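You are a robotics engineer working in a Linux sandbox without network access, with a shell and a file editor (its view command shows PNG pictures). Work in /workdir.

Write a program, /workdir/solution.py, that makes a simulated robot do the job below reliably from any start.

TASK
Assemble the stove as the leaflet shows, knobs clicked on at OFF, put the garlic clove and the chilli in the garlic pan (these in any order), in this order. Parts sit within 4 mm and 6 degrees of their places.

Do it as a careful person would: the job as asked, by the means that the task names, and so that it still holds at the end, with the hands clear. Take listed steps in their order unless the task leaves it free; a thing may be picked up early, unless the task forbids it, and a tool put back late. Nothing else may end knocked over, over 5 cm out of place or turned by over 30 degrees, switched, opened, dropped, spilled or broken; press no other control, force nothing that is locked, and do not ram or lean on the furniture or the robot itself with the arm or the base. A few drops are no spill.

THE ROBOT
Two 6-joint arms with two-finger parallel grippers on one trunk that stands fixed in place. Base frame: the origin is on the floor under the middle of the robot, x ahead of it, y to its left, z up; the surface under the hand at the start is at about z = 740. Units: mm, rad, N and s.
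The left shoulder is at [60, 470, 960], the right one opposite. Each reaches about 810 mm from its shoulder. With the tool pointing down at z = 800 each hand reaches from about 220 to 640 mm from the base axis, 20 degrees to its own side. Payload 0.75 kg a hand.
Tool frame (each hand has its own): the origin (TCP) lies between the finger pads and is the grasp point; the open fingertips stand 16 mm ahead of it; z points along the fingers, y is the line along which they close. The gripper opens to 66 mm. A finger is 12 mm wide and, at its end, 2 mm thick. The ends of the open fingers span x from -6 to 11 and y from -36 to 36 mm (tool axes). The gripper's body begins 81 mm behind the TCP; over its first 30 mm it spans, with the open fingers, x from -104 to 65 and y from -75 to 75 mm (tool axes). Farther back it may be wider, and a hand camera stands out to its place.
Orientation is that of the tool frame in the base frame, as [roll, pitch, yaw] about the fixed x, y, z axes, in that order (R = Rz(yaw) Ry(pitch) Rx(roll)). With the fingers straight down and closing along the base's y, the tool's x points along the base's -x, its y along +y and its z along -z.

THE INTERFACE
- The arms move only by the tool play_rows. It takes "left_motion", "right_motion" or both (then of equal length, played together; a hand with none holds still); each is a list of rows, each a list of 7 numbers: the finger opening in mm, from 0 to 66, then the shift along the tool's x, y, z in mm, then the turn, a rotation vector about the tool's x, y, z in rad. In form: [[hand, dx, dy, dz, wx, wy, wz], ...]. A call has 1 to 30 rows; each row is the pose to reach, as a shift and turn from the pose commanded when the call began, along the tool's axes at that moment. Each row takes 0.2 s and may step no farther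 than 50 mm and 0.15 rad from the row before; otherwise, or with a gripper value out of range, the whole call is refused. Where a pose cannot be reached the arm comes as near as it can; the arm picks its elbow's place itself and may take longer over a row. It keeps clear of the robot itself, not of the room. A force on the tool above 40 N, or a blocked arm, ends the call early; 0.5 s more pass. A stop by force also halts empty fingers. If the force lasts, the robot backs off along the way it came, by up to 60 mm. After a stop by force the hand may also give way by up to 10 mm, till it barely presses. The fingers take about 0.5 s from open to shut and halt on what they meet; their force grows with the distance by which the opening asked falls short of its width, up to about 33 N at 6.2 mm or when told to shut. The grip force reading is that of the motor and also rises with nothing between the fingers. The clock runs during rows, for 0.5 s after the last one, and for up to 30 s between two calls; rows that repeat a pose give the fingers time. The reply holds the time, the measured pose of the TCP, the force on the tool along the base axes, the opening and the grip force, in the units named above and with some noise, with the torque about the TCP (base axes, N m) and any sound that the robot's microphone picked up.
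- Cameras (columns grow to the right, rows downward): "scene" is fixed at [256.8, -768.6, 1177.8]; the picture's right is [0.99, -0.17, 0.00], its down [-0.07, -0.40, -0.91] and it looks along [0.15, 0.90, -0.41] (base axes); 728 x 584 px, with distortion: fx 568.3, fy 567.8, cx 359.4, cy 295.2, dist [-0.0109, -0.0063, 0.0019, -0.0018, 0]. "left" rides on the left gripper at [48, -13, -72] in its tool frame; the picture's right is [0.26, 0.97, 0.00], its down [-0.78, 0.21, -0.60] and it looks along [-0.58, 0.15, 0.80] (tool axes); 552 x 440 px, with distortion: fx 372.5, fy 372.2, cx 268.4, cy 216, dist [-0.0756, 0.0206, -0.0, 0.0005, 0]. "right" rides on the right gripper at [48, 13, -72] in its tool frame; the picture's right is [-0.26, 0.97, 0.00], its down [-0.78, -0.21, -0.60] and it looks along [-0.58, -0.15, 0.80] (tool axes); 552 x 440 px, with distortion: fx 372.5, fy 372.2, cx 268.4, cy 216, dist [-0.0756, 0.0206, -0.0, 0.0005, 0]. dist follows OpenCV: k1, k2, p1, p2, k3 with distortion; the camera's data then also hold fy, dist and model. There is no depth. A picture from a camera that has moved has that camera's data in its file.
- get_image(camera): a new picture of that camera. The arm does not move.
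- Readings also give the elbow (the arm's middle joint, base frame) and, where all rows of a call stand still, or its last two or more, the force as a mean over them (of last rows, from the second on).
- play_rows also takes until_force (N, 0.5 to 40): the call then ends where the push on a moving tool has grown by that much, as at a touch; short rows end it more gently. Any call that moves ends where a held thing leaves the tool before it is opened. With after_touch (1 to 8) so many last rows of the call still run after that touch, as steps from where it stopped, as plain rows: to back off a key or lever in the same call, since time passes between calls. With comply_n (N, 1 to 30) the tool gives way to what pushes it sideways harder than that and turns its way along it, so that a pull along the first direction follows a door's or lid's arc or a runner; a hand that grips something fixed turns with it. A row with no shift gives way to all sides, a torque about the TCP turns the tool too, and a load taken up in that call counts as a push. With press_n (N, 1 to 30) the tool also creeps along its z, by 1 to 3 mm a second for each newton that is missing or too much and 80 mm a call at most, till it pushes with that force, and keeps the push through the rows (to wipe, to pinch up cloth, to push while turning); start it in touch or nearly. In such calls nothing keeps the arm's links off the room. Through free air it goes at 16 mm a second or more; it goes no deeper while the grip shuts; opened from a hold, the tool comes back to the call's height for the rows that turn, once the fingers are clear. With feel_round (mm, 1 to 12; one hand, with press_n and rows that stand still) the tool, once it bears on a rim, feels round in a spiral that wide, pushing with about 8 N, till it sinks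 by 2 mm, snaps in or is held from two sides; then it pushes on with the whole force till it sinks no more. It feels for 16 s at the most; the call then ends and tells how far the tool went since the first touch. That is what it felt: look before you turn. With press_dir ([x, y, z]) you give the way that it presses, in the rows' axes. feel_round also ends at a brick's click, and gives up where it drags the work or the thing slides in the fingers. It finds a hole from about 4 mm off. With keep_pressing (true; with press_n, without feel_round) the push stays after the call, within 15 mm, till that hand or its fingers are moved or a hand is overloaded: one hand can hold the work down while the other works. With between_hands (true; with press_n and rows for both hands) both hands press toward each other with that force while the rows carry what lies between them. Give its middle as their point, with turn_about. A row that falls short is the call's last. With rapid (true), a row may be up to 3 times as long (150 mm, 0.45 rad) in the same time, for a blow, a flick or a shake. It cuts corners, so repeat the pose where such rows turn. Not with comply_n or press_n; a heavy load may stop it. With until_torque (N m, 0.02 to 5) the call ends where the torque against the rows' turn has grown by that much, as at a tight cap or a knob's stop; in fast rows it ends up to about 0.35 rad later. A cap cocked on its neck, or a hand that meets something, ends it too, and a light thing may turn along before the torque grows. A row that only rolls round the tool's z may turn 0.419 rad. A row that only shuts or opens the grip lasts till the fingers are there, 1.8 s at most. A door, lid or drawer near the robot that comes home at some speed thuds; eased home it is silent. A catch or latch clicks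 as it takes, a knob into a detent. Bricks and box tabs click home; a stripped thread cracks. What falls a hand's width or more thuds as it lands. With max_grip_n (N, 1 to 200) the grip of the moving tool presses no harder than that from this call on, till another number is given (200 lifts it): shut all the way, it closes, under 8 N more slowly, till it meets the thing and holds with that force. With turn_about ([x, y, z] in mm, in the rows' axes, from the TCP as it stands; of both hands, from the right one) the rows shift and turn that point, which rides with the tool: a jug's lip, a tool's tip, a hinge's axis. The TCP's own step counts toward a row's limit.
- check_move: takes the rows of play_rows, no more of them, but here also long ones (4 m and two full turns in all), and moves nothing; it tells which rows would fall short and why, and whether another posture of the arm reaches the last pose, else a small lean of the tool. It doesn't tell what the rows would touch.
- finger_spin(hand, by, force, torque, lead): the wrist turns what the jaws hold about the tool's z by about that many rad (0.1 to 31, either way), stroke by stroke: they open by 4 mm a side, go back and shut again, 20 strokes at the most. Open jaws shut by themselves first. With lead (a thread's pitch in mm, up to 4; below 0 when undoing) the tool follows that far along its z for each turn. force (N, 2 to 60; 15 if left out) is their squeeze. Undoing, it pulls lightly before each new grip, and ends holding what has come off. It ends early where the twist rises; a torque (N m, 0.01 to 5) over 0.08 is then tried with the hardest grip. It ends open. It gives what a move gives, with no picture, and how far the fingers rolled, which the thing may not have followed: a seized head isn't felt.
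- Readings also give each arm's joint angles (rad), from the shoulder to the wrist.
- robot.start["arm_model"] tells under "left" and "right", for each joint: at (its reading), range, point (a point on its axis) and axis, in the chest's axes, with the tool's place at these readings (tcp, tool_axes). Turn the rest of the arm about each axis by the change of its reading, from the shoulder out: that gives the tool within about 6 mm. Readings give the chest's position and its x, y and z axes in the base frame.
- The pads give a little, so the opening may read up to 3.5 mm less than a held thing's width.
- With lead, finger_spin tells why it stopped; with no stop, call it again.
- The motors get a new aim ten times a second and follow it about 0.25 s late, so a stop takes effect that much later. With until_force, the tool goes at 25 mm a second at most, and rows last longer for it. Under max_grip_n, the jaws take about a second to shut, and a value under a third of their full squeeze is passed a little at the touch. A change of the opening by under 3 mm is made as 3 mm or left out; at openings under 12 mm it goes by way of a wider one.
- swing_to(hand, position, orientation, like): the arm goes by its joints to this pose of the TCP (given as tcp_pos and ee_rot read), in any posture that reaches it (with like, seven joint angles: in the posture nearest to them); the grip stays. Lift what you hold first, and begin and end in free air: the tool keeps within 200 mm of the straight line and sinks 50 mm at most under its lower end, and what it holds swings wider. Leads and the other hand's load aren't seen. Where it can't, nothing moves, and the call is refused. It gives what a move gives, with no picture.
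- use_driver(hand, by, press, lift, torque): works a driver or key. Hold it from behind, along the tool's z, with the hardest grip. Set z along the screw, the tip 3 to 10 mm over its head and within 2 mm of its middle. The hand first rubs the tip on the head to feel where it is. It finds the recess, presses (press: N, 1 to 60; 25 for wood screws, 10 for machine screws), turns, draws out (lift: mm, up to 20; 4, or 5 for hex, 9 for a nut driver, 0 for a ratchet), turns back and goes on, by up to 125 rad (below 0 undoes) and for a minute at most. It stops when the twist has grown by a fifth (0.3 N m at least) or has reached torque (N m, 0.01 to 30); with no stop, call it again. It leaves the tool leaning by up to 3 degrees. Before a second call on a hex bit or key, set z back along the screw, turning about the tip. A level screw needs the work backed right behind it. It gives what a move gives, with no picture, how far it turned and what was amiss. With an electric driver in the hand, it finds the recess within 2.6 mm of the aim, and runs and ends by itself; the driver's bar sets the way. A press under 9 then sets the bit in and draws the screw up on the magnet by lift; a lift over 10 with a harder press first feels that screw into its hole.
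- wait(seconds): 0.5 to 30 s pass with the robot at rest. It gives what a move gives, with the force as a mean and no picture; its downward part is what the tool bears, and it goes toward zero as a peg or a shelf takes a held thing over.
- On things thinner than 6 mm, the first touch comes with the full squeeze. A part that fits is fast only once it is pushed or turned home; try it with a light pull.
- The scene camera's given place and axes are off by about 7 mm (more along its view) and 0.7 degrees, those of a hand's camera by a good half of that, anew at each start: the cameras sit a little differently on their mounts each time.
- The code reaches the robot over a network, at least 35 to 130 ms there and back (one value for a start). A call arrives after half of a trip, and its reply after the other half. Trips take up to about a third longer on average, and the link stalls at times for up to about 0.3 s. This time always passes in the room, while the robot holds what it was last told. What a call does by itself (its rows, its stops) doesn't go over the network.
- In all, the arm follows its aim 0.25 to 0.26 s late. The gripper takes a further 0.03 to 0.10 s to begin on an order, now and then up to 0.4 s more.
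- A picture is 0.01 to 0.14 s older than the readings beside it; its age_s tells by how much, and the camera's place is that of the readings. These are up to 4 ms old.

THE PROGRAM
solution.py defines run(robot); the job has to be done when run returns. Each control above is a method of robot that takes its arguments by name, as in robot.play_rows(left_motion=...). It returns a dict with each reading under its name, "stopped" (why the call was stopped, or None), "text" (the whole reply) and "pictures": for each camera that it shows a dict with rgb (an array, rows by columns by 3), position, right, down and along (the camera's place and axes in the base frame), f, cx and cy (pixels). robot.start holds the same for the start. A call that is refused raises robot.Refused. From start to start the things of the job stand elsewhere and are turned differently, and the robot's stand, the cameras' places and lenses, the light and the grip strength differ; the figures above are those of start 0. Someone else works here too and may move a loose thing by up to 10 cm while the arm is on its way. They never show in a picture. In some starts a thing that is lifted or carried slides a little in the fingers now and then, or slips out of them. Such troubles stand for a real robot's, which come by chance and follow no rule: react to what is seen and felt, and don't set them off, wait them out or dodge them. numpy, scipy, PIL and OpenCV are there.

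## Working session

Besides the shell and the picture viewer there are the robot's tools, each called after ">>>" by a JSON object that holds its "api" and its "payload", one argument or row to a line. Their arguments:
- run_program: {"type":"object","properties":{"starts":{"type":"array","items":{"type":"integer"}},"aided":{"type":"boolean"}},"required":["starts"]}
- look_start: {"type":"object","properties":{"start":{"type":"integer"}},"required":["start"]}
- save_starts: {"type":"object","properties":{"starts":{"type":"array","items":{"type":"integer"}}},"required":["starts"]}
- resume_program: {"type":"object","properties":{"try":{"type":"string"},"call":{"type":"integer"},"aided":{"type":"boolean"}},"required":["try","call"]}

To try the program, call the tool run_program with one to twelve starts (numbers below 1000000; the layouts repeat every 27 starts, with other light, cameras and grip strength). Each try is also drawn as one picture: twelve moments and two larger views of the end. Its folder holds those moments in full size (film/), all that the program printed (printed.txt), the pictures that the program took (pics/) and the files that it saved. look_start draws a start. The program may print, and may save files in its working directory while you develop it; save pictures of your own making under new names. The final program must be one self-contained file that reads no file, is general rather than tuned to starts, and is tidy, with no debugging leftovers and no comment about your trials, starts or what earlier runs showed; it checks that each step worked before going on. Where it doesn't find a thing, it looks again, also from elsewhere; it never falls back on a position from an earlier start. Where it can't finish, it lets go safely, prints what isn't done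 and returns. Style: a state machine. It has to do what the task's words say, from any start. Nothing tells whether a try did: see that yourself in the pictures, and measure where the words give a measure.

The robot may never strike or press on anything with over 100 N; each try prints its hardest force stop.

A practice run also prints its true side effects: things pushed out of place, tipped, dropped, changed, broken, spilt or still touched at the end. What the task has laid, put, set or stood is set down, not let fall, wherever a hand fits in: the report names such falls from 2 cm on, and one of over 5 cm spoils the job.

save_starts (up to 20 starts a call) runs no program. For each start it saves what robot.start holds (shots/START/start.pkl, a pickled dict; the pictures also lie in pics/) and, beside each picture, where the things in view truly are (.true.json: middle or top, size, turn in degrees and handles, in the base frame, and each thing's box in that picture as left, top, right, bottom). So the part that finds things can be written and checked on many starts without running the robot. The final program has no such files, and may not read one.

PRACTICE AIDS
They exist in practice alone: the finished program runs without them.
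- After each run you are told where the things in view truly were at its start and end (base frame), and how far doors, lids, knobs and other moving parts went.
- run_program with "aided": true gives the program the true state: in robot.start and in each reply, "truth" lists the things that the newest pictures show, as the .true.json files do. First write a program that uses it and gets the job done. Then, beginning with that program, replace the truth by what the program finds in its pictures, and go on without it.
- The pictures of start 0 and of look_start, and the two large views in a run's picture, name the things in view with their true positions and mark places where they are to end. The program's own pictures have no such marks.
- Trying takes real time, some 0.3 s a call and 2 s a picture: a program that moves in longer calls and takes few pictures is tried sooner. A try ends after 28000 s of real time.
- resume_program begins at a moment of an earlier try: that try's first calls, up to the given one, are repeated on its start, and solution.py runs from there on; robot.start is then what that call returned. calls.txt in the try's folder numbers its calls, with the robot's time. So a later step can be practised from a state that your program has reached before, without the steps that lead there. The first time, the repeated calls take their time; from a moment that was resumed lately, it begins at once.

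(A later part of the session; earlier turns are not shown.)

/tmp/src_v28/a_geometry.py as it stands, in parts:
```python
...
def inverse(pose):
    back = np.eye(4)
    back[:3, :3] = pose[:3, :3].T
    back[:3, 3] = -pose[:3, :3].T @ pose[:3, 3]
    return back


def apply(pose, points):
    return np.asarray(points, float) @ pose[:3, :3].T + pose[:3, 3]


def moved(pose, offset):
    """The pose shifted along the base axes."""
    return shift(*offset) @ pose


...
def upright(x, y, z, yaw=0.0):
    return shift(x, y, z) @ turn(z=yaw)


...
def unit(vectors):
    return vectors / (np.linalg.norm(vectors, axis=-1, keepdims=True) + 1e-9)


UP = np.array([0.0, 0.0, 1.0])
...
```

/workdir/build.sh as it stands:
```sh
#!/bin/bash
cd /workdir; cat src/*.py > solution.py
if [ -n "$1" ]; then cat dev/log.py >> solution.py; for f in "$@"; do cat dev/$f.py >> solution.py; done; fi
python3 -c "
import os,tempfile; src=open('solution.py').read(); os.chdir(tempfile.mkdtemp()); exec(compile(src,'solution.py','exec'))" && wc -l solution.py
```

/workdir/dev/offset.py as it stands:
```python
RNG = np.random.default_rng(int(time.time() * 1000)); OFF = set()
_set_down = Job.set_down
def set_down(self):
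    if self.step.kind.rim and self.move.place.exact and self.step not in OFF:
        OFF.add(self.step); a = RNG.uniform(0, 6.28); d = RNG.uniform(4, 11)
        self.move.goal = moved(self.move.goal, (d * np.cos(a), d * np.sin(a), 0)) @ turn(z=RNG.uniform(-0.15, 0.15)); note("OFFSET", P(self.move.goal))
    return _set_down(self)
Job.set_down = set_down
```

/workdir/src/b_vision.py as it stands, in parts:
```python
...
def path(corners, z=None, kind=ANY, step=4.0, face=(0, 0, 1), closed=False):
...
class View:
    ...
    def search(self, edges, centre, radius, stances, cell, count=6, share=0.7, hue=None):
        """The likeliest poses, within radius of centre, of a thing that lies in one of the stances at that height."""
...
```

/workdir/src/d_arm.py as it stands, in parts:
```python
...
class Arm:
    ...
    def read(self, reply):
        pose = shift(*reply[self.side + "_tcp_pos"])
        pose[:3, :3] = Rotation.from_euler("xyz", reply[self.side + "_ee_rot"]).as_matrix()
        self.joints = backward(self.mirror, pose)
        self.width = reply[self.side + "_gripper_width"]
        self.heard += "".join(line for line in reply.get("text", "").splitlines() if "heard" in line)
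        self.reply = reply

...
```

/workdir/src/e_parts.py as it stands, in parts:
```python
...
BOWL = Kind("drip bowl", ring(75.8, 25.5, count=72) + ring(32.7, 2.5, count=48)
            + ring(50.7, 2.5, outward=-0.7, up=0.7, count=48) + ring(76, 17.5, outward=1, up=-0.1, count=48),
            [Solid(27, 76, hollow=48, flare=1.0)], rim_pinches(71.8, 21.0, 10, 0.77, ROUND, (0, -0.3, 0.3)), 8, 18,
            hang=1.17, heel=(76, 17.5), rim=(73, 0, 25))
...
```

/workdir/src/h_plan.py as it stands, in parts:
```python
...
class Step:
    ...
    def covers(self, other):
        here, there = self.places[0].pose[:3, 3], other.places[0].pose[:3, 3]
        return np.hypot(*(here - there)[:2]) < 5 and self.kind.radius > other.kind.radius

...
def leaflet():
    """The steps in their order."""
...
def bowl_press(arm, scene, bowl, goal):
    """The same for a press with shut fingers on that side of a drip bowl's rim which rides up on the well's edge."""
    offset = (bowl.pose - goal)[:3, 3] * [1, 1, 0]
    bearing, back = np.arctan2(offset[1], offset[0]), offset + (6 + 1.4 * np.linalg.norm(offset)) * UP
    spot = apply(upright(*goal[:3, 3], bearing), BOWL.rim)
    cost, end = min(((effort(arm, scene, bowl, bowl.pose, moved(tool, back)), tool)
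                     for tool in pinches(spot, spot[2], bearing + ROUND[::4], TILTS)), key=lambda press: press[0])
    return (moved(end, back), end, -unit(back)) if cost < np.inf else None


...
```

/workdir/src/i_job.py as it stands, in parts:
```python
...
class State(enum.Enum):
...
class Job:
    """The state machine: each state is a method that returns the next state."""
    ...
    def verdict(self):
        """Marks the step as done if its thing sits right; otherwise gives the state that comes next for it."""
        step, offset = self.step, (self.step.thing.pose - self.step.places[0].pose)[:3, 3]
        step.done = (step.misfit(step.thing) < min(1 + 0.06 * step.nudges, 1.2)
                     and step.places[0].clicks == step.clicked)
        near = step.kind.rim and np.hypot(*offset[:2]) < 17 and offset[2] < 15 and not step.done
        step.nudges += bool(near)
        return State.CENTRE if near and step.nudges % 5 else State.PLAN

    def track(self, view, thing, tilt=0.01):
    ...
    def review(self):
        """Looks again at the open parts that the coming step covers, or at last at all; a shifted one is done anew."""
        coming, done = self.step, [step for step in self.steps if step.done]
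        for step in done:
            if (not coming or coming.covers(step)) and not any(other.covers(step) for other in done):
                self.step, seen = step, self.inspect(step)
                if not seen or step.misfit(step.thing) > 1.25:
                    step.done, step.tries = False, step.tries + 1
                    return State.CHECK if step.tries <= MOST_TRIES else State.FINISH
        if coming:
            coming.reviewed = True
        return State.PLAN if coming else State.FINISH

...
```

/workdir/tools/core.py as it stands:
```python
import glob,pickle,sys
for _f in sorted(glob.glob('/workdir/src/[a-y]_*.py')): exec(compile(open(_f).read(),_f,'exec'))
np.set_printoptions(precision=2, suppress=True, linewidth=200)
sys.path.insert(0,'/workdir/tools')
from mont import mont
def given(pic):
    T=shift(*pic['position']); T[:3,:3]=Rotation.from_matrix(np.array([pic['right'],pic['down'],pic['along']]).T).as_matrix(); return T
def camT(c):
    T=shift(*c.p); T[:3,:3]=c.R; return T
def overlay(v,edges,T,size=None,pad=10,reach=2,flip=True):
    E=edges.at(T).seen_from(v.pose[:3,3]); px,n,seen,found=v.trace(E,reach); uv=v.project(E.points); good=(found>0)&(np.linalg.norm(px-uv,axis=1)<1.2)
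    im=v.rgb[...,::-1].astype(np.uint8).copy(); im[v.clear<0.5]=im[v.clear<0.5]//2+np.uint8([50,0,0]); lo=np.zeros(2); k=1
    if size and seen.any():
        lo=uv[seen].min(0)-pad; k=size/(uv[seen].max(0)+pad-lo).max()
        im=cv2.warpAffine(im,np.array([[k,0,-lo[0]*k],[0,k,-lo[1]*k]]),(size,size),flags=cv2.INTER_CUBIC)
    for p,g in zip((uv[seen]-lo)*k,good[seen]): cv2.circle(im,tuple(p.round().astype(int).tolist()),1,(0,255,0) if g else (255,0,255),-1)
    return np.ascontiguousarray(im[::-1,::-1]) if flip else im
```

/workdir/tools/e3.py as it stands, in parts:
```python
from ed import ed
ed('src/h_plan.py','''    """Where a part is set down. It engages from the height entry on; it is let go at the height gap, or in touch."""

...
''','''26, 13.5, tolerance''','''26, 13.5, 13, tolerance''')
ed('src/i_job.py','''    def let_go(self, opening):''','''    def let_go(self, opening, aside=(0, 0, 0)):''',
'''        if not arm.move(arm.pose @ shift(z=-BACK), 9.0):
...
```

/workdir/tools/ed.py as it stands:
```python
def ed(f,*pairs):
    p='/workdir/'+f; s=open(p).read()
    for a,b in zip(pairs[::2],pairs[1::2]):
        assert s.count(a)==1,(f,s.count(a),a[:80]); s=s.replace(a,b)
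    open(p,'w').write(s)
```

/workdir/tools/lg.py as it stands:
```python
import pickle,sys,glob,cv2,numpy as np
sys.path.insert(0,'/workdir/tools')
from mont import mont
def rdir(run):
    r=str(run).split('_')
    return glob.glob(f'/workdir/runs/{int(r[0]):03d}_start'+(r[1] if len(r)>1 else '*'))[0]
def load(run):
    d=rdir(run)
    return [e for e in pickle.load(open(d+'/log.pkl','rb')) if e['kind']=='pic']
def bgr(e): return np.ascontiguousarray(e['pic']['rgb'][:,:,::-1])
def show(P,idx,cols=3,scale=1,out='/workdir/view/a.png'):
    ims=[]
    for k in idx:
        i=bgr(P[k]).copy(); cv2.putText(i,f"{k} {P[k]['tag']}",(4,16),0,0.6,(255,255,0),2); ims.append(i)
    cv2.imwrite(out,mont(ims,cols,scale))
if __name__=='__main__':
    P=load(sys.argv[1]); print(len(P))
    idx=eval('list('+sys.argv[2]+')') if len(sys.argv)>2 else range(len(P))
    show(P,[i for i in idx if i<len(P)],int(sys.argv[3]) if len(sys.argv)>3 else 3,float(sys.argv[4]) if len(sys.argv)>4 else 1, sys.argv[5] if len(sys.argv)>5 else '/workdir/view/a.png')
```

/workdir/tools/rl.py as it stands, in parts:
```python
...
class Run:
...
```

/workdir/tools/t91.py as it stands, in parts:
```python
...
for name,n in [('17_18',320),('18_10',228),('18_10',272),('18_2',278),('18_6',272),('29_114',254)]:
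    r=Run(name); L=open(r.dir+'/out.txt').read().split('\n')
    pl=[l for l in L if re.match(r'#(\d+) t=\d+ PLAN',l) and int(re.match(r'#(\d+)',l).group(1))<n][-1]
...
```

```bash
cd /workdir; python - <<'E'
import sys; sys.path.insert(0,'tools')
from ed import ed
ed('src/h_plan.py','return (moved(end, back), end, -unit(back)) if cost < np.inf else None','return (moved(end, back), end, -UP) if cost < np.inf else None')
ed('src/i_job.py','''        return State.CENTRE if near and step.nudges % 5 else State.PLAN
''','''        return State.CENTRE if near and (step.kind is BOWL or step.nudges % 5) else State.PLAN
''','''        for step in done:
            if (not coming or coming.covers(step)) and not any(other.covers(step) for other in done):
''','''        for count, step in enumerate(done):
            if (not coming or coming.covers(step)) and not any(later.covers(step) for later in done[count:]):
''')
E
cd tools; cat > t92.py <<'E'
"""last measured vs. true offsets of spoon / pan / knob / support"""
from rl import *
import re
for d in sorted(glob.glob('/workdir/runs/02[369]_start*')):
    L=open(d+'/out.txt').read().split('\n'); cur=None; last={}
    for l in L:
        m=re.search(r'PLAN (\w+) .* try',l)
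        if m: cur=m.group(1)
        if 'PLAN -> State.REVIEW' in l: cur=None
        if cur==sys.argv[1] and 'track' in l and 'NONE' not in l: last[cur]=re.sub(r'.*\] (\S+ \([^)]*\)) was \([^)]*\)',r'\1',l)
        if cur==sys.argv[1] and 'bring' in l: last['b']=l.strip()
    print(d[-12:],last.get(sys.argv[1]),last.get('b'))
E
python t92.py spoon
```

```text
/023_start11 0.99 (2.8 0.3 811.1|0.3 -0.1 0) T(2 0 816|0 -89) #652 bring -3: (0.2 -0.5 1.9|-0.1 0.3 -0) [-6.0, 2.1, 9.5]
/023_start12 0.98 (3.4 -0.7 810.8|-0.0 -0.1 1) T(2 -1 816|0 -89) #712 bring -3: (1.0 -1.0 0.6|-0.1 0.2 0) [-0.6, 0.4, 13.7]
/023_start14 1.00 (1.5 0.5 810.9|0.2 -0.0 0) T(1 0 816|0 -89) #800 bring -3: (1.2 0.0 0.8|-0.2 0.1 0) [-0.8, 0.9, 11.4]
/023_start16 1.00 (1.9 -0.7 811.1|0.1 -0.1 1) T(1 -1 816|0 -90) #843 bring -3: (1.3 -0.6 0.4|-0.0 0.0 0) [-2.1, 0.9, 7.3]
026_start101 1.00 (1.0 0.6 810.7|0.2 0.0 0) T(-1 1 816|0 -90) #525 bring -3: (1.2 -0.2 0.7|-0.1 0.1 0) [-1.4, 0.6, 9.6]
026_start102 1.00 (1.8 -0.1 811.0|0.2 -0.0 0) T(2 0 816|0 -90) #583 bring -3: (0.5 -0.9 0.4|-0.0 0.1 -0) [0.6, -0.6, 8.2]
026_start103 1.00 (2.3 0.1 811.1|0.3 -0.1 1) T(1 -0 816|0 -89) #494 bring -3: (0.5 -0.1 0.8|0.0 0.2 0) [-1.1, 0.6, 13.7]
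026_start104 0.98 (1.5 -0.1 811.3|0.2 -0.0 0) T(1 -0 816|0 -89) #461 bring -3: (1.9 -0.4 0.5|-0.5 0.3 0) [0.7, 0.0, 7.9]
029_start108 0.99 (3.2 -0.1 811.1|0.3 -0.1 0) T(3 -1 816|0 -90) #546 bring 0: (0.7 -0.4 2.4|0.0 0.0 -0) [-0.3, 0.1, 8.6]
029_start109 1.00 (1.3 0.0 810.8|0.2 -0.0 0) T(0 0 816|0 -89) #557 bring -3: (1.2 0.1 -0.5|-0.4 0.2 0) [3.2, -1.6, 8.8]
029_start110 1.00 (1.8 0.1 811.1|0.1 0.0 0) T(1 0 816|0 -90) #516 bring -3: (0.5 -1.0 0.2|0.0 0.0 -0) [-1.1, -0.5, 5.0]
029_start111 1.00 (1.5 -1.3 810.9|0.3 -0.1 0) T(1 -2 816|0 -90) #545 bring -3: (1.4 -1.3 0.1|-0.4 0.2 -0) [1.6, -1.8, 11.7]
029_start112 0.94 (1.6 0.2 810.8|0.1 -0.0 0) T(0 0 816|0 -89) #495 bring -3: (1.1 0.0 0.5|-0.3 0.0 -0) [0.4, 0.7, 7.3]
029_start113 0.96 (0.9 1.1 811.2|0.0 0.0 1) T(0 1 816|0 -90) #517 bring -3: (-0.1 0.2 0.5|0.0 -0.1 0) [-0.5, -0.1, 11.4]
029_start114 None None
029_start115 0.95 (1.4 0.4 810.7|0.2 -0.0 0) T(1 1 816|0 -89) #543 bring -3: (0.8 0.7 0.4|-0.1 0.0 -0) [-1.6, 1.8, 12.6]
029_start123 0.98 (2.0 0.6 811.2|0.1 -0.1 0) T(1 0 816|0 -89) #562 bring -3: (1.3 0.0 0.9|-0.3 0.1 -0) [-0.1, 0.6, 10.3]
029_start126 0.99 (1.0 0.7 811.4|0.1 0.0 1) T(0 1 816|0 -90) #476 bring -3: (0.1 0.2 0.6|-0.1 0.2 0) [-3.8, 3.8, 6.0]
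029_start131 0.96 (0.7 0.3 810.8|0.2 -0.0 1) T(0 -0 816|0 -89) #484 bring -3: (0.6 0.3 0.6|-0.1 -0.2 0) [-1.8, 0.8, 10.0]
029_start133 1.00 (2.1 -1.9 810.9|0.3 -0.1 0) T(2 -2 816|0 -89) #549 bring -3: (1.8 -1.8 0.8|-0.5 0.6 0) [0.0, -0.5, 1.6]
```

```bash
cd /workdir; cat > dev/part.py <<'E'
MOST_TRIES = 6
def _missing(self):
    kinds = [step.kind for step in leaflet()]
    known = [thing.kind for thing in self.scene.things if thing.headed]
    return [kind for kind in dict.fromkeys(kinds) if known.count(kind) < kinds.count(kind)]
Job.missing = _missing
def tweak(job): job.steps = [job.steps[k] for k in STEPS]
STEPS = [0, 1]
E
sed -i 's/RNG.uniform(4, 11)/RNG.uniform(8, 15)/' dev/offset.py; ./build.sh trace part offset
```

```text
2100 solution.py
```

>>> {"api": "run_program", "payload": {
  "starts": [4,18,23,15],
  "aided": true
}}

```text
start 4: the program ran to its end; ended at 443 s after 209 calls; force stops 1, the hardest at 40 N; side effects: none; picture: runs/031_start4/film.png
truly, at the start (base frame, mm): table stove body middle [463.0, 279.0, 780.0], turned -91.0 degrees; drip bowl middle [630.0, -75.0, 757.0], turned -90.0 degrees; large burner head middle [333.0, -30.0, 766.0], turned -90.0 degrees; large burner cap middle [435.0, -192.0, 749.0], turned -90.0 degrees; pan support middle [601.0, 665.0, 761.0], turned -94.0 degrees; drip bowl middle [458.0, -75.0, 757.0], turned -90.0 degrees; small burner head middle [670.0, -195.0, 766.0], turned -90.0 degrees; small burner cap middle [333.0, -110.0, 749.0], turned -90.0 degrees; pan support middle [394.0, 679.0, 761.0], turned -94.0 degrees; stirring spoon middle [581.0, -258.0, 757.0], turned -90.0 degrees; garlic pan middle [710.0, 226.0, 770.0], turned -90.0 degrees; stove knob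 middle [333.0, -185.0, 756.0], turned -65.0 degrees; stove knob middle [333.0, -250.0, 756.0], turned -130.0 degrees; garlic clove middle [506.0, -195.0, 753.0], turned -20.0 degrees; pan top [710.0, 290.0, 744.0], turned -90.0 degrees; chilli middle [591.0, -193.0, 752.0], turned 5.0 degrees
truly, at the end (base frame, mm): table stove body middle [464.0, 279.0, 780.0], turned -91.0 degrees; drip bowl middle [497.0, 151.0, 805.0], turned -78.0 degrees; large burner head middle [333.0, -30.0, 766.0], turned -90.0 degrees; large burner cap middle [435.0, -192.0, 749.0], turned -90.0 degrees; pan support middle [601.0, 665.0, 761.0], turned -94.0 degrees; small burner head middle [670.0, -195.0, 766.0], turned -90.0 degrees; small burner cap middle [333.0, -110.0, 749.0], turned -90.0 degrees; pan support middle [394.0, 679.0, 761.0], turned -94.0 degrees; stirring spoon middle [581.0, -258.0, 757.0], turned -90.0 degrees; garlic pan middle [710.0, 226.0, 770.0], turned -90.0 degrees; stove knob middle [333.0, -185.0, 756.0], turned -65.0 degrees; stove knob middle [333.0, -250.0, 756.0], turned -130.0 degrees; garlic clove middle [506.0, -195.0, 753.0], turned -20.0 degrees; chilli middle [591.0, -193.0, 752.0], turned 5.0 degrees; dishcloth middle [414.0, -503.0, 753.0], its own corners [[555.0, -469.0, 741.0], [495.0, -614.0, 741.0], [299.0, -498.0, 741.0], [350.0, -342.0, 741.0]], 41% lying open; grate tray middle [497.0, 672.0, 746.0], turned -94.0 degrees
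All done.

start 18: the program ran to its end; ended at 416 s after 186 calls; force stops 0; side effects: none; picture: runs/031_start18/film.png
truly, at the start (base frame, mm): table stove body middle [373.0, 140.0, 780.0], turned -84.0 degrees; drip bowl middle [580.0, -225.0, 757.0], turned -90.0 degrees; large burner head middle [283.0, -180.0, 766.0], turned -90.0 degrees; large burner cap middle [385.0, -342.0, 749.0], turned -90.0 degrees; pan support middle [561.0, 532.0, 761.0], turned -93.0 degrees; drip bowl middle [408.0, -225.0, 757.0], turned -90.0 degrees; small burner head middle [620.0, -345.0, 766.0], turned -90.0 degrees; small burner cap middle [283.0, -260.0, 749.0], turned -90.0 degrees; pan support middle [353.0, 543.0, 761.0], turned -93.0 degrees; stirring spoon middle [531.0, -408.0, 757.0], turned -90.0 degrees; garlic pan middle [663.0, 57.0, 770.0], turned -92.0 degrees; stove knob middle [283.0, -335.0, 756.0], turned -65.0 degrees; stove knob middle [283.0, -400.0, 756.0], turned -130.0 degrees; garlic clove middle [456.0, -345.0, 753.0], turned -20.0 degrees; pan top [665.0, 121.0, 744.0], turned -92.0 degrees; chilli middle [541.0, -344.0, 752.0], turned 5.0 degrees
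truly, at the end (base frame, mm): table stove body middle [373.0, 140.0, 780.0], turned -84.0 degrees; drip bowl middle [419.0, 15.0, 805.0], turned 5.0 degrees; large burner head middle [283.0, -180.0, 766.0], turned -90.0 degrees; large burner cap middle [385.0, -342.0, 749.0], turned -90.0 degrees; pan support middle [561.0, 532.0, 761.0], turned -93.0 degrees; drip bowl middle [395.0, 271.0, 805.0], turned -68.0 degrees; small burner head middle [620.0, -345.0, 766.0], turned -90.0 degrees; small burner cap middle [283.0, -260.0, 749.0], turned -90.0 degrees; pan support middle [353.0, 543.0, 761.0], turned -93.0 degrees; stirring spoon middle [530.0, -408.0, 757.0], turned -90.0 degrees; garlic pan middle [663.0, 57.0, 770.0], turned -92.0 degrees; stove knob middle [283.0, -335.0, 756.0], turned -65.0 degrees; stove knob middle [283.0, -400.0, 756.0], turned -130.0 degrees; garlic clove middle [456.0, -345.0, 753.0], turned -20.0 degrees; chilli middle [541.0, -344.0, 752.0], turned 5.0 degrees; grate tray middle [457.0, 538.0, 746.0], turned -93.0 degrees
All done.

start 23: the program ran to its end; ended at 374 s after 179 calls; force stops 0; side effects: none; picture: runs/031_start23/film.png
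truly, at the start (base frame, mm): table stove body middle [437.0, 345.0, 780.0], turned -86.0 degrees; drip bowl middle [631.0, -35.0, 757.0], turned -92.0 degrees; large burner head middle [335.0, 20.0, 766.0], turned -92.0 degrees; large burner cap middle [432.0, -146.0, 749.0], turned -92.0 degrees; pan support middle [609.0, 730.0, 761.0], turned -90.0 degrees; drip bowl middle [459.0, -29.0, 757.0], turned -92.0 degrees; small burner head middle [667.0, -156.0, 766.0], turned -92.0 degrees; small burner cap middle [333.0, -60.0, 749.0], turned -92.0 degrees; pan support middle [401.0, 730.0, 761.0], turned -90.0 degrees; stirring spoon middle [575.0, -216.0, 757.0], turned -92.0 degrees; garlic pan middle [707.0, 249.0, 770.0], turned 89.0 degrees; stove knob middle [330.0, -135.0, 756.0], turned -67.0 degrees; stove knob middle [328.0, -200.0, 756.0], turned -132.0 degrees; garlic clove middle [502.0, -151.0, 753.0], turned -22.0 degrees; pan top [706.0, 185.0, 744.0], turned 89.0 degrees; chilli middle [588.0, -152.0, 752.0], turned 3.0 degrees
truly, at the end (base frame, mm): table stove body middle [437.0, 345.0, 780.0], turned -86.0 degrees; drip bowl middle [481.0, 219.0, 805.0], turned -34.0 degrees; large burner head middle [335.0, 20.0, 766.0], turned -92.0 degrees; large burner cap middle [432.0, -146.0, 749.0], turned -92.0 degrees; pan support middle [609.0, 730.0, 761.0], turned -90.0 degrees; drip bowl middle [464.0, 478.0, 805.0], turned -55.0 degrees; small burner head middle [667.0, -156.0, 766.0], turned -92.0 degrees; small burner cap middle [333.0, -60.0, 749.0], turned -92.0 degrees; pan support middle [401.0, 730.0, 761.0], turned -90.0 degrees; stirring spoon middle [575.0, -216.0, 757.0], turned -92.0 degrees; garlic pan middle [707.0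, 249.0, 770.0], turned 89.0 degrees; stove knob middle [330.0, -135.0, 756.0], turned -67.0 degrees; stove knob middle [328.0, -200.0, 756.0], turned -132.0 degrees; garlic clove middle [502.0, -151.0, 753.0], turned -22.0 degrees; pan top [706.0, 185.0, 744.0], turned 89.0 degrees; chilli middle [588.0, -152.0, 752.0], turned 3.0 degrees
All done.

start 15: the program ran to its end; ended at 444 s after 206 calls; force stops 0; side effects: none; picture: runs/031_start15/film.png
truly, at the start (base frame, mm): table stove body middle [460.0, 276.0, 780.0], turned -91.0 degrees; drip bowl middle [633.0, -109.0, 757.0], turned -90.0 degrees; large burner head middle [336.0, -64.0, 766.0], turned -90.0 degrees; large burner cap middle [438.0, -226.0, 749.0], turned -90.0 degrees; pan support middle [612.0, 678.0, 761.0], turned -92.0 degrees; drip bowl middle [461.0, -109.0, 757.0], turned -90.0 degrees; small burner head middle [673.0, -229.0, 766.0], turned -90.0 degrees; small burner cap middle [336.0, -144.0, 749.0], turned -90.0 degrees; pan support middle [404.0, 687.0, 761.0], turned -92.0 degrees; stirring spoon middle [583.0, -292.0, 757.0], turned -90.0 degrees; garlic pan middle [707.0, 241.0, 770.0], turned -90.0 degrees; stove knob middle [336.0, -219.0, 756.0], turned -65.0 degrees; stove knob middle [336.0, -284.0, 756.0], turned -130.0 degrees; garlic clove middle [508.0, -229.0, 753.0], turned -20.0 degrees; pan top [707.0, 305.0, 744.0], turned -90.0 degrees; chilli middle [594.0, -228.0, 752.0], turned 5.0 degrees
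truly, at the end (base frame, mm): table stove body middle [460.0, 276.0, 780.0], turned -91.0 degrees; drip bowl middle [492.0, 147.0, 805.0], turned -53.0 degrees; large burner head middle [336.0, -64.0, 766.0], turned -90.0 degrees; large burner cap middle [438.0, -226.0, 749.0], turned -90.0 degrees; pan support middle [612.0, 678.0, 761.0], turned -92.0 degrees; drip bowl middle [499.0, 405.0, 805.0], turned -54.0 degrees; small burner head middle [673.0, -229.0, 766.0], turned -90.0 degrees; small burner cap middle [336.0, -144.0, 749.0], turned -90.0 degrees; pan support middle [404.0, 687.0, 761.0], turned -92.0 degrees; stirring spoon middle [583.0, -292.0, 757.0], turned -90.0 degrees; garlic pan middle [707.0, 241.0, 770.0], turned -90.0 degrees; stove knob middle [336.0, -219.0, 756.0], turned -65.0 degrees; stove knob middle [336.0, -284.0, 756.0], turned -130.0 degrees; garlic clove middle [508.0, -229.0, 753.0], turned -20.0 degrees; chilli middle [594.0, -228.0, 752.0], turned 5.0 degrees; dishcloth middle [414.0, -503.0, 753.0], its own corners [[555.0, -470.0, 741.0], [494.0, -615.0, 741.0], [298.0, -498.0, 741.0], [350.0, -342.0, 741.0]], 41% lying open
All done.
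```

```bash
cd /workdir; for s in 4 18 23 15; do echo == $s; grep -E "OFFSET|STOP|CHECK|CENTRE|track.*" runs/031_start$s/out.txt | grep -v -E "track d.* 74[0-9]\.|815\.|816\." | sed -E 's/track d\[[^]]*\]//; s/was \([^)]*\)//' | cut -c1-170; done
```

```text
== 4
OFFSET (26.2 139.1 792.2|0.0 0.0 51)
   #139  0.91 (27.4 139.6 796.1|1.6 -4.1 51)  T(28 139 811|6 -42)
   #141  0.94 (27.1 139.7 796.7|2.0 -6.0 51)  T(28 139 811|6 -42)
   CHECK FAILED CENTRE 3.70
  #158 play_rows STOP ['stopped in row 12 (left hand): the force on the tool passed its limit at 40 N (the readings are from after the stop); the commanded pose is now th
#150 CENTRE CHECK (35.0 130.0 792.2|0.0 0.0 0)
   #165  0.91 (37.4 130.1 792.9|0.3 0.4 -0)  T(37 130 805|0 -44)
   #167  0.89 (37.4 130.1 791.1|0.2 -0.6 -0)  T(37 130 805|0 -44)
   CHECK done 0.72
OFFSET (37.5 -119.5 792.2|0.0 0.0 10)
   #199  0.86 (36.5 -127.5 791.0|0.9 2.1 9)  T(36 -127 805|0 -77)
   #201  0.92 (35.6 -128.0 793.0|0.4 0.2 9)  T(36 -127 805|0 -77)
   CHECK done 0.66
   #203  0.90 (37.4 130.0 793.0|0.3 0.7 -0)  T(37 130 805|0 -44)
   #205  0.86 (37.3 130.1 793.1|0.6 1.0 -0)  T(37 130 805|0 -44)
   #207  0.97 (35.7 -128.0 792.9|-0.1 0.1 9)  T(36 -127 805|0 -77)
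== 18
OFFSET (37.9 121.8 792.2|0.0 0.0 22)
   #139  0.93 (35.6 127.5 793.1|-0.0 0.2 23)  T(36 128 805|0 -74)
   #141  0.91 (35.7 127.6 793.1|-0.3 0.5 23)  T(36 128 805|0 -74)
   CHECK done 0.76
OFFSET (24.7 -126.6 792.2|0.0 0.0 98)
   #178  0.97 (32.8 -129.9 792.9|0.0 0.3 97)  T(33 -129 805|0 -1)
   CHECK done 0.67
   #180  0.95 (35.8 127.7 793.0|0.1 0.2 23)  T(36 128 805|0 -74)
   #182  0.89 (35.8 127.6 793.0|0.2 0.6 23)  T(36 128 805|0 -74)
   #184  0.93 (33.1 -130.0 792.9|-0.0 0.3 97)  T(33 -129 805|0 -1)
== 23
OFFSET (44.3 137.1 792.2|0.0 0.0 37)
   #120  0.90 (37.1 130.7 792.9|0.1 0.5 37)  T(36 131 805|0 -59)
   CHECK done 0.66
OFFSET (24.0 -137.7 792.2|0.0 0.0 55)
   #150  0.78 (23.0 -138.2 796.6|5.2 3.1 56)  T(25 -137 812|9 -39)
   #152  0.88 (22.6 -137.9 799.6|7.4 4.9 56)  T(25 -137 812|9 -39)
   CHECK FAILED CENTRE 4.44
#161 CENTRE CHECK (35.0 -130.0 792.2|0.0 0.0 0)
   #173  0.98 (34.5 -128.8 793.0|-0.1 -0.1 -0)  T(35 -129 805|0 -38)
   CHECK done 0.40
   #175  0.91 (36.9 130.6 793.1|0.2 0.5 37)  T(36 131 805|0 -59)
   #177  0.97 (34.5 -128.8 793.0|-0.3 0.3 0)  T(35 -129 805|0 -38)
== 15
OFFSET (47.4 137.2 792.2|0.0 0.0 39)
   #135  0.86 (37.4 129.5 793.1|0.1 0.3 38)  T(37 130 805|0 -53)
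   #137  0.86 (37.3 129.8 793.2|0.2 0.5 38)  T(37 130 805|0 -53)
   CHECK done 0.72
OFFSET (25.2 -132.0 792.2|0.0 0.0 38)
   #173  0.87 (23.8 -134.9 796.7|5.0 3.1 38)  T(26 -135 811|7 -54)
   #175  0.87 (23.4 -134.8 798.8|6.3 2.8 38)  T(26 -135 811|7 -54)
   CHECK FAILED CENTRE 3.80
#184 CENTRE CHECK (35.0 -130.0 792.2|0.0 0.0 0)
   #198  0.96 (33.8 -128.5 792.9|-0.1 0.0 0)  T(34 -128 805|0 -52)
   CHECK done 0.59
   #200  0.87 (37.3 129.5 793.1|0.1 0.4 38)  T(37 130 805|0 -53)
   #202  0.87 (37.3 129.7 793.1|0.3 0.6 38)  T(37 130 805|0 -53)
   #204  0.94 (33.9 -128.6 793.2|0.1 0.0 -0)  T(34 -128 805|0 -52)
```

```bash
cd /workdir/tools; cat > t93.py <<'E'
from rl import *
for name,a,b in [('31_4',153,160),('31_23',164,170),('31_15',187,195),('30_114',29,35)]:
    r=Run(name); print(name)
    F={e['n']:e for e in r.log if e['t']=='follow'}
    for n in range(a,b+1):
        c=r.calls[n]; o=c['o']
        if n in F: print('  ',n,len(c['kw']['left_motion']),'miss',F[n]['miss'],'F',F[n]['force'],[(apply(inverse(r.S),t['centre']).round().tolist(),t['tilt']) for t in o['truth'] if t['name']=='drip bowl' and t['centre'][2]>800])
E
python t93.py
```

```text
31_4
   153 2 miss [-0.15  1.01  0.89] F [-3.71  0.32 -0.3 ] [([28.0, 139.0, 811.0], 6)]
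   154 2 miss [ 0.36  0.73 -0.61] F [-2.41  0.55  0.5 ] [([28.0, 139.0, 811.0], 6)]
   155 2 miss [ 0.96 -0.88  1.91] F [ 2.68  0.76 -1.2 ] [([28.0, 139.0, 811.0], 6)]
   156 5 miss [-0.33 -1.22 -0.61] F [ 1.62 -0.76  1.9 ] [([28.0, 139.0, 811.0], 6)]
   157 14 miss [-1.2   5.92 14.49] F [-20.26   2.1   28.89] [([28.0, 139.0, 811.0], 6)]
   158 12 miss [-1.91  4.18 19.17] F [-0.8  -0.12 -1.  ] [([31.0, 139.0, 810.0], 4)]
   159 11 miss [-0.81  4.45  7.79] F [-5.22  0.51 18.4 ] [([34.0, 131.0, 806.0], 0)]
   160 6 miss [2.71 4.14 7.83] F [-10.23   0.89  13.8 ] [([37.0, 131.0, 806.0], 0)]
31_23
   164 2 miss [-0.44 -0.51  0.36] F [ 4.44 -4.68 -1.42] [([25.0, -137.0, 812.0], 9), ([36.0, 131.0, 805.0], 0)]
   165 5 miss [-2.12  0.85 -0.44] F [-0.27  1.23  0.81] [([25.0, -137.0, 812.0], 9), ([36.0, 131.0, 805.0], 0)]
   166 17 miss [-1.62 -0.37  2.11] F [-0.33 -1.3   6.3 ] [([34.0, -129.0, 805.0], 0), ([36.0, 131.0, 805.0], 0)]
   167 4 miss [-0.61 -0.76  4.29] F [-1.   -0.02  6.8 ] [([34.0, -129.0, 805.0], 0), ([36.0, 131.0, 805.0], 0)]
   168 5 miss [ 0.07 -0.99  6.33] F [-2.54  2.43 11.21] [([35.0, -129.0, 805.0], 0), ([36.0, 131.0, 805.0], 0)]
   169 6 miss [ 0.44 -1.24  8.05] F [-0.1  -0.15 14.4 ] [([35.0, -129.0, 805.0], 0), ([36.0, 131.0, 805.0], 0)]
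   170 2 miss [-1.15  0.71  0.47] F [-1.2   0.14 -3.4 ] [([35.0, -129.0, 805.0], 0), ([36.0, 131.0, 805.0], 0)]
31_15
   187 2 miss [-0.4   0.49 -0.69] F [ 0.89 -1.1  -3.1 ] [([26.0, -135.0, 811.0], 7), ([37.0, 130.0, 805.0], 0)]
   188 2 miss [ 1.07 -1.15  0.67] F [ 3.68 -3.52 -2.61] [([26.0, -135.0, 811.0], 7), ([37.0, 130.0, 805.0], 0)]
   189 2 miss [ 0.18 -0.33  0.77] F [ 1.79 -2.01 -0.41] [([26.0, -135.0, 811.0], 7), ([37.0, 130.0, 805.0], 0)]
   190 5 miss [ 0.38  0.56 -4.18] F [-0.99  1.4   1.5 ] [([26.0, -135.0, 811.0], 7), ([37.0, 130.0, 805.0], 0)]
   191 13 miss [ 3.6  -3.91  2.46] F [-0.7 -0.7  1.5] [([35.0, -129.0, 805.0], 0), ([37.0, 130.0, 805.0], 0)]
   192 5 miss [ 3.17 -3.46  4.21] F [ 3.98 -4.44  5.69] [([35.0, -129.0, 805.0], 0), ([37.0, 130.0, 805.0], 0)]
   193 5 miss [ 2.39 -2.63  5.88] F [ 1.11 -0.72  9.9 ] [([34.0, -128.0, 805.0], 0), ([37.0, 130.0, 805.0], 0)]
   194 6 miss [ 2.39 -2.63  7.55] F [-0.88  1.18 13.3 ] [([34.0, -128.0, 805.0], 0), ([37.0, 130.0, 805.0], 0)]
   195 2 miss [ 1.35 -1.44  3.7 ] F [ 2.19 -2.01 -1.71] [([34.0, -128.0, 805.0], 0), ([37.0, 130.0, 805.0], 0)]
30_114
   29 5 miss [ 0.02 -0.35 -0.43] F [ 1.39 -0.15  1.9 ] [([31.0, -121.0, 811.0], 6), ([26.0, 134.0, 811.0], 6)]
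   30 14 miss [-0.56  0.79  2.05] F [-6.87  1.57 11.79] [([31.0, -121.0, 811.0], 6), ([37.0, 128.0, 806.0], 0)]
   31 4 miss [-1.1   1.13  3.92] F [-6.64  3.05 17.1 ] [([31.0, -121.0, 811.0], 6), ([37.0, 128.0, 806.0], 0)]
   32 5 miss [-1.23  1.14  5.45] F [-9.52  3.72 21.  ] [([31.0, -121.0, 811.0], 6), ([38.0, 128.0, 806.0], 0)]
   33 5 miss [-1.04  1.43  6.72] F [-13.92   4.04  25.89] [([31.0, -121.0, 811.0], 6), ([39.0, 128.0, 806.0], 0)]
   34 2 miss [-1.33  0.15 -0.04] F [ 4.19 -0.52 -1.8 ] [([31.0, -121.0, 811.0], 6), ([38.0, 128.0, 805.0], 0)]
   35 7 miss [-1.93  0.74 -1.95] F [-0.89  0.34 -2.8 ] [([31.0, -121.0, 811.0], 6), ([38.0, 128.0, 805.0], 0)]
```

```bash
cd /workdir; python - <<'E'
import sys; sys.path.insert(0,'tools')
from ed import ed
ed('src/h_plan.py','''    offset = (bowl.pose - goal)[:3, 3] * [1, 1, 0]
    bearing, back = np.arctan2(offset[1], offset[0]), offset + (6 + 1.4 * np.linalg.norm(offset)) * UP
    spot = apply(upright(*goal[:3, 3], bearing), BOWL.rim)
''','''    half = (bowl.pose - goal)[:3, 3] * [0.5, 0.5, 0]
    bearing, back = np.arctan2(half[1], half[0]), half + (7 + 2.8 * np.linalg.norm(half)) * UP
    spot = apply(upright(*goal[:3, 3], bearing), BOWL.rim) + half
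''')
E
sed -i 's/RNG.uniform(8, 15)/RNG.uniform(12, 17)/' dev/offset.py; ./build.sh trace part offset
```

```text
2100 solution.py
```

>>> {"api": "run_program", "payload": {
  "starts": [4,18,23,15,31,6],
  "aided": true
}}

```text
start 4: the program ran to its end; ended at 444 s after 213 calls; force stops 0; side effects: none; picture: runs/032_start4/film.png
truly, at the start (base frame, mm): table stove body middle [463.0, 279.0, 780.0], turned -91.0 degrees; drip bowl middle [630.0, -75.0, 757.0], turned -90.0 degrees; large burner head middle [333.0, -30.0, 766.0], turned -90.0 degrees; large burner cap middle [435.0, -192.0, 749.0], turned -90.0 degrees; pan support middle [601.0, 665.0, 761.0], turned -94.0 degrees; drip bowl middle [458.0, -75.0, 757.0], turned -90.0 degrees; small burner head middle [670.0, -195.0, 766.0], turned -90.0 degrees; small burner cap middle [333.0, -110.0, 749.0], turned -90.0 degrees; pan support middle [394.0, 679.0, 761.0], turned -94.0 degrees; stirring spoon middle [581.0, -258.0, 757.0], turned -90.0 degrees; garlic pan middle [710.0, 226.0, 770.0], turned -90.0 degrees; stove knob middle [333.0, -185.0, 756.0], turned -65.0 degrees; stove knob middle [333.0, -250.0, 756.0], turned -130.0 degrees; garlic clove middle [506.0, -195.0, 753.0], turned -20.0 degrees; pan top [710.0, 290.0, 744.0], turned -90.0 degrees; chilli middle [591.0, -193.0, 752.0], turned 5.0 degrees
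truly, at the end (base frame, mm): table stove body middle [464.0, 279.0, 780.0], turned -91.0 degrees; drip bowl middle [496.0, 147.0, 805.0], turned -68.0 degrees; large burner head middle [333.0, -30.0, 766.0], turned -90.0 degrees; large burner cap middle [435.0, -192.0, 749.0], turned -90.0 degrees; pan support middle [601.0, 665.0, 761.0], turned -94.0 degrees; drip bowl middle [498.0, 410.0, 805.0], turned -41.0 degrees; small burner head middle [670.0, -195.0, 766.0], turned -90.0 degrees; small burner cap middle [333.0, -110.0, 749.0], turned -90.0 degrees; pan support middle [394.0, 679.0, 761.0], turned -94.0 degrees; stirring spoon middle [581.0, -258.0, 757.0], turned -90.0 degrees; garlic pan middle [710.0, 226.0, 770.0], turned -90.0 degrees; stove knob middle [333.0, -185.0, 756.0], turned -65.0 degrees; stove knob middle [333.0, -250.0, 756.0], turned -130.0 degrees; garlic clove middle [506.0, -195.0, 753.0], turned -20.0 degrees; chilli middle [591.0, -193.0, 752.0], turned 5.0 degrees; dishcloth middle [414.0, -503.0, 753.0], its own corners [[555.0, -469.0, 741.0], [495.0, -614.0, 741.0], [299.0, -498.0, 741.0], [350.0, -342.0, 741.0]], 41% lying open
All done.

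start 18: the program ran to its end; ended at 435 s after 201 calls; force stops 0; side effects: none; picture: runs/032_start18/film.png
truly, at the start (base frame, mm): table stove body middle [373.0, 140.0, 780.0], turned -84.0 degrees; drip bowl middle [580.0, -225.0, 757.0], turned -90.0 degrees; large burner head middle [283.0, -180.0, 766.0], turned -90.0 degrees; large burner cap middle [385.0, -342.0, 749.0], turned -90.0 degrees; pan support middle [561.0, 532.0, 761.0], turned -93.0 degrees; drip bowl middle [408.0, -225.0, 757.0], turned -90.0 degrees; small burner head middle [620.0, -345.0, 766.0], turned -90.0 degrees; small burner cap middle [283.0, -260.0, 749.0], turned -90.0 degrees; pan support middle [353.0, 543.0, 761.0], turned -93.0 degrees; stirring spoon middle [531.0, -408.0, 757.0], turned -90.0 degrees; garlic pan middle [663.0, 57.0, 770.0], turned -92.0 degrees; stove knob middle [283.0, -335.0, 756.0], turned -65.0 degrees; stove knob middle [283.0, -400.0, 756.0], turned -130.0 degrees; garlic clove middle [456.0, -345.0, 753.0], turned -20.0 degrees; pan top [665.0, 121.0, 744.0], turned -92.0 degrees; chilli middle [541.0, -344.0, 752.0], turned 5.0 degrees
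truly, at the end (base frame, mm): table stove body middle [373.0, 140.0, 780.0], turned -84.0 degrees; drip bowl middle [423.0, 16.0, 805.0], turned 150.0 degrees; large burner head middle [283.0, -180.0, 766.0], turned -90.0 degrees; large burner cap middle [385.0, -342.0, 749.0], turned -90.0 degrees; pan support middle [561.0, 532.0, 761.0], turned -93.0 degrees; drip bowl middle [392.0, 275.0, 805.0], turned -64.0 degrees; small burner head middle [620.0, -345.0, 766.0], turned -90.0 degrees; small burner cap middle [283.0, -260.0, 749.0], turned -90.0 degrees; pan support middle [353.0, 543.0, 761.0], turned -93.0 degrees; stirring spoon middle [530.0, -408.0, 757.0], turned -90.0 degrees; garlic pan middle [663.0, 57.0, 770.0], turned -92.0 degrees; stove knob middle [283.0, -335.0, 756.0], turned -65.0 degrees; stove knob middle [283.0, -400.0, 756.0], turned -130.0 degrees; garlic clove middle [456.0, -345.0, 753.0], turned -20.0 degrees; chilli middle [541.0, -344.0, 752.0], turned 5.0 degrees; grate tray middle [457.0, 538.0, 746.0], turned -93.0 degrees
All done.

start 23: the program ran to its end; ended at 472 s after 227 calls; force stops 0; side effects: none; picture: runs/032_start23/film.png
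truly, at the start (base frame, mm): table stove body middle [437.0, 345.0, 780.0], turned -86.0 degrees; drip bowl middle [631.0, -35.0, 757.0], turned -92.0 degrees; large burner head middle [335.0, 20.0, 766.0], turned -92.0 degrees; large burner cap middle [432.0, -146.0, 749.0], turned -92.0 degrees; pan support middle [609.0, 730.0, 761.0], turned -90.0 degrees; drip bowl middle [459.0, -29.0, 757.0], turned -92.0 degrees; small burner head middle [667.0, -156.0, 766.0], turned -92.0 degrees; small burner cap middle [333.0, -60.0, 749.0], turned -92.0 degrees; pan support middle [401.0, 730.0, 761.0], turned -90.0 degrees; stirring spoon middle [575.0, -216.0, 757.0], turned -92.0 degrees; garlic pan middle [707.0, 249.0, 770.0], turned 89.0 degrees; stove knob middle [330.0, -135.0, 756.0], turned -67.0 degrees; stove knob middle [328.0, -200.0, 756.0], turned -132.0 degrees; garlic clove middle [502.0, -151.0, 753.0], turned -22.0 degrees; pan top [706.0, 185.0, 744.0], turned 89.0 degrees; chilli middle [588.0, -152.0, 752.0], turned 3.0 degrees
truly, at the end (base frame, mm): table stove body middle [437.0, 345.0, 780.0], turned -86.0 degrees; drip bowl middle [483.0, 217.0, 805.0], turned -100.0 degrees; large burner head middle [335.0, 20.0, 766.0], turned -92.0 degrees; large burner cap middle [432.0, -146.0, 749.0], turned -92.0 degrees; pan support middle [609.0, 730.0, 761.0], turned -90.0 degrees; drip bowl middle [460.0, 475.0, 805.0], turned -63.0 degrees; small burner head middle [667.0, -156.0, 766.0], turned -92.0 degrees; small burner cap middle [333.0, -60.0, 749.0], turned -92.0 degrees; pan support middle [401.0, 730.0, 761.0], turned -90.0 degrees; stirring spoon middle [575.0, -216.0, 757.0], turned -92.0 degrees; garlic pan middle [707.0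, 249.0, 770.0], turned 89.0 degrees; stove knob middle [330.0, -135.0, 756.0], turned -67.0 degrees; stove knob middle [328.0, -200.0, 756.0], turned -132.0 degrees; garlic clove middle [502.0, -151.0, 753.0], turned -22.0 degrees; pan top [706.0, 185.0, 744.0], turned 89.0 degrees; chilli middle [588.0, -152.0, 752.0], turned 3.0 degrees
All done.

start 15: the program ran to its end; ended at 415 s after 197 calls; force stops 0; side effects: none; picture: runs/032_start15/film.png
truly, at the start (base frame, mm): table stove body middle [460.0, 276.0, 780.0], turned -91.0 degrees; drip bowl middle [633.0, -109.0, 757.0], turned -90.0 degrees; large burner head middle [336.0, -64.0, 766.0], turned -90.0 degrees; large burner cap middle [438.0, -226.0, 749.0], turned -90.0 degrees; pan support middle [612.0, 678.0, 761.0], turned -92.0 degrees; drip bowl middle [461.0, -109.0, 757.0], turned -90.0 degrees; small burner head middle [673.0, -229.0, 766.0], turned -90.0 degrees; small burner cap middle [336.0, -144.0, 749.0], turned -90.0 degrees; pan support middle [404.0, 687.0, 761.0], turned -92.0 degrees; stirring spoon middle [583.0, -292.0, 757.0], turned -90.0 degrees; garlic pan middle [707.0, 241.0, 770.0], turned -90.0 degrees; stove knob middle [336.0, -219.0, 756.0], turned -65.0 degrees; stove knob middle [336.0, -284.0, 756.0], turned -130.0 degrees; garlic clove middle [508.0, -229.0, 753.0], turned -20.0 degrees; pan top [707.0, 305.0, 744.0], turned -90.0 degrees; chilli middle [594.0, -228.0, 752.0], turned 5.0 degrees
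truly, at the end (base frame, mm): table stove body middle [460.0, 276.0, 780.0], turned -91.0 degrees; drip bowl middle [492.0, 148.0, 805.0], turned -66.0 degrees; large burner head middle [336.0, -64.0, 766.0], turned -90.0 degrees; large burner cap middle [438.0, -226.0, 749.0], turned -90.0 degrees; pan support middle [612.0, 678.0, 761.0], turned -92.0 degrees; drip bowl middle [496.0, 407.0, 805.0], turned -43.0 degrees; small burner head middle [673.0, -229.0, 766.0], turned -90.0 degrees; small burner cap middle [336.0, -144.0, 749.0], turned -90.0 degrees; pan support middle [404.0, 687.0, 761.0], turned -92.0 degrees; stirring spoon middle [583.0, -292.0, 757.0], turned -90.0 degrees; garlic pan middle [707.0, 241.0, 770.0], turned -90.0 degrees; stove knob middle [336.0, -219.0, 756.0], turned -65.0 degrees; stove knob middle [336.0, -284.0, 756.0], turned -130.0 degrees; garlic clove middle [508.0, -229.0, 753.0], turned -20.0 degrees; pan top [707.0, 305.0, 744.0], turned -90.0 degrees; chilli middle [594.0, -228.0, 752.0], turned 5.0 degrees
All done.

start 31: the program ran to its end; ended at 429 s after 203 calls; force stops 0; side effects: none; picture: runs/032_start31/film.png
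truly, at the start (base frame, mm): table stove body middle [464.0, 279.0, 780.0], turned -91.0 degrees; drip bowl middle [630.0, -75.0, 757.0], turned -90.0 degrees; large burner head middle [333.0, -30.0, 766.0], turned -90.0 degrees; large burner cap middle [435.0, -192.0, 749.0], turned -90.0 degrees; pan support middle [602.0, 665.0, 761.0], turned -94.0 degrees; drip bowl middle [458.0, -75.0, 757.0], turned -90.0 degrees; small burner head middle [670.0, -195.0, 766.0], turned -90.0 degrees; small burner cap middle [333.0, -110.0, 749.0], turned -90.0 degrees; pan support middle [394.0, 679.0, 761.0], turned -94.0 degrees; stirring spoon middle [581.0, -258.0, 757.0], turned -90.0 degrees; garlic pan middle [710.0, 226.0, 770.0], turned -90.0 degrees; stove knob middle [333.0, -185.0, 756.0], turned -65.0 degrees; stove knob middle [333.0, -250.0, 756.0], turned -130.0 degrees; garlic clove middle [506.0, -195.0, 753.0], turned -20.0 degrees; pan top [710.0, 290.0, 744.0], turned -90.0 degrees; chilli middle [591.0, -194.0, 752.0], turned 5.0 degrees
truly, at the end (base frame, mm): table stove body middle [464.0, 279.0, 780.0], turned -91.0 degrees; drip bowl middle [496.0, 149.0, 805.0], turned -76.0 degrees; large burner head middle [333.0, -30.0, 766.0], turned -90.0 degrees; large burner cap middle [435.0, -192.0, 749.0], turned -90.0 degrees; pan support middle [602.0, 665.0, 761.0], turned -94.0 degrees; small burner head middle [670.0, -195.0, 766.0], turned -90.0 degrees; small burner cap middle [333.0, -110.0, 749.0], turned -90.0 degrees; pan support middle [394.0, 679.0, 761.0], turned -94.0 degrees; stirring spoon middle [580.0, -258.0, 757.0], turned -90.0 degrees; garlic pan middle [710.0, 226.0, 770.0], turned -90.0 degrees; stove knob middle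 [333.0, -185.0, 756.0], turned -65.0 degrees; stove knob middle [333.0, -250.0, 756.0], turned -130.0 degrees; garlic clove middle [506.0, -195.0, 753.0], turned -20.0 degrees; chilli middle [591.0, -194.0, 752.0], turned 5.0 degrees; dishcloth middle [414.0, -503.0, 753.0], its own corners [[555.0, -470.0, 741.0], [494.0, -615.0, 741.0], [298.0, -498.0, 741.0], [350.0, -342.0, 741.0]], 41% lying open; grate tray middle [498.0, 672.0, 746.0], turned -94.0 degrees
All done.

start 6: the program ran to its end; ended at 491 s after 220 calls; force stops 0; side effects: none; picture: runs/032_start6/film.png
truly, at the start (base frame, mm): table stove body middle [385.0, 251.0, 780.0], turned -89.0 degrees; drip bowl middle [580.0, -125.0, 757.0], turned -90.0 degrees; large burner head middle [283.0, -80.0, 766.0], turned -90.0 degrees; large burner cap middle [385.0, -242.0, 749.0], turned -90.0 degrees; pan support middle [553.0, 615.0, 761.0], turned 88.0 degrees; drip bowl middle [408.0, -125.0, 757.0], turned -90.0 degrees; small burner head middle [620.0, -245.0, 766.0], turned -90.0 degrees; small burner cap middle [283.0, -160.0, 749.0], turned -90.0 degrees; pan support middle [351.0, 630.0, 761.0], turned -90.0 degrees; stirring spoon middle [531.0, -308.0, 757.0], turned -90.0 degrees; garlic pan middle [659.0, 187.0, 770.0], turned -93.0 degrees; stove knob middle [283.0, -235.0, 756.0], turned -65.0 degrees; stove knob middle [283.0, -300.0, 756.0], turned -130.0 degrees; garlic clove middle [456.0, -245.0, 753.0], turned -20.0 degrees; pan top [662.0, 251.0, 744.0], turned -93.0 degrees; chilli middle [541.0, -243.0, 752.0], turned 5.0 degrees
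truly, at the end (base frame, mm): table stove body middle [387.0, 253.0, 780.0], turned -89.0 degrees; drip bowl middle [424.0, 126.0, 805.0], turned -59.0 degrees; large burner head middle [283.0, -80.0, 766.0], turned -90.0 degrees; large burner cap middle [385.0, -242.0, 749.0], turned -90.0 degrees; pan support middle [553.0, 615.0, 761.0], turned 88.0 degrees; drip bowl middle [420.0, 384.0, 805.0], turned -28.0 degrees; small burner head middle [620.0, -245.0, 766.0], turned -90.0 degrees; small burner cap middle [283.0, -160.0, 749.0], turned -90.0 degrees; pan support middle [351.0, 630.0, 761.0], turned -90.0 degrees; stirring spoon middle [531.0, -308.0, 757.0], turned -90.0 degrees; garlic pan middle [659.0, 187.0, 770.0], turned -93.0 degrees; stove knob middle [283.0, -235.0, 756.0], turned -65.0 degrees; stove knob middle [283.0, -300.0, 756.0], turned -130.0 degrees; garlic clove middle [456.0, -245.0, 753.0], turned -20.0 degrees; pan top [662.0, 251.0, 744.0], turned -93.0 degrees; chilli middle [541.0, -243.0, 752.0], turned 5.0 degrees
All done.
```

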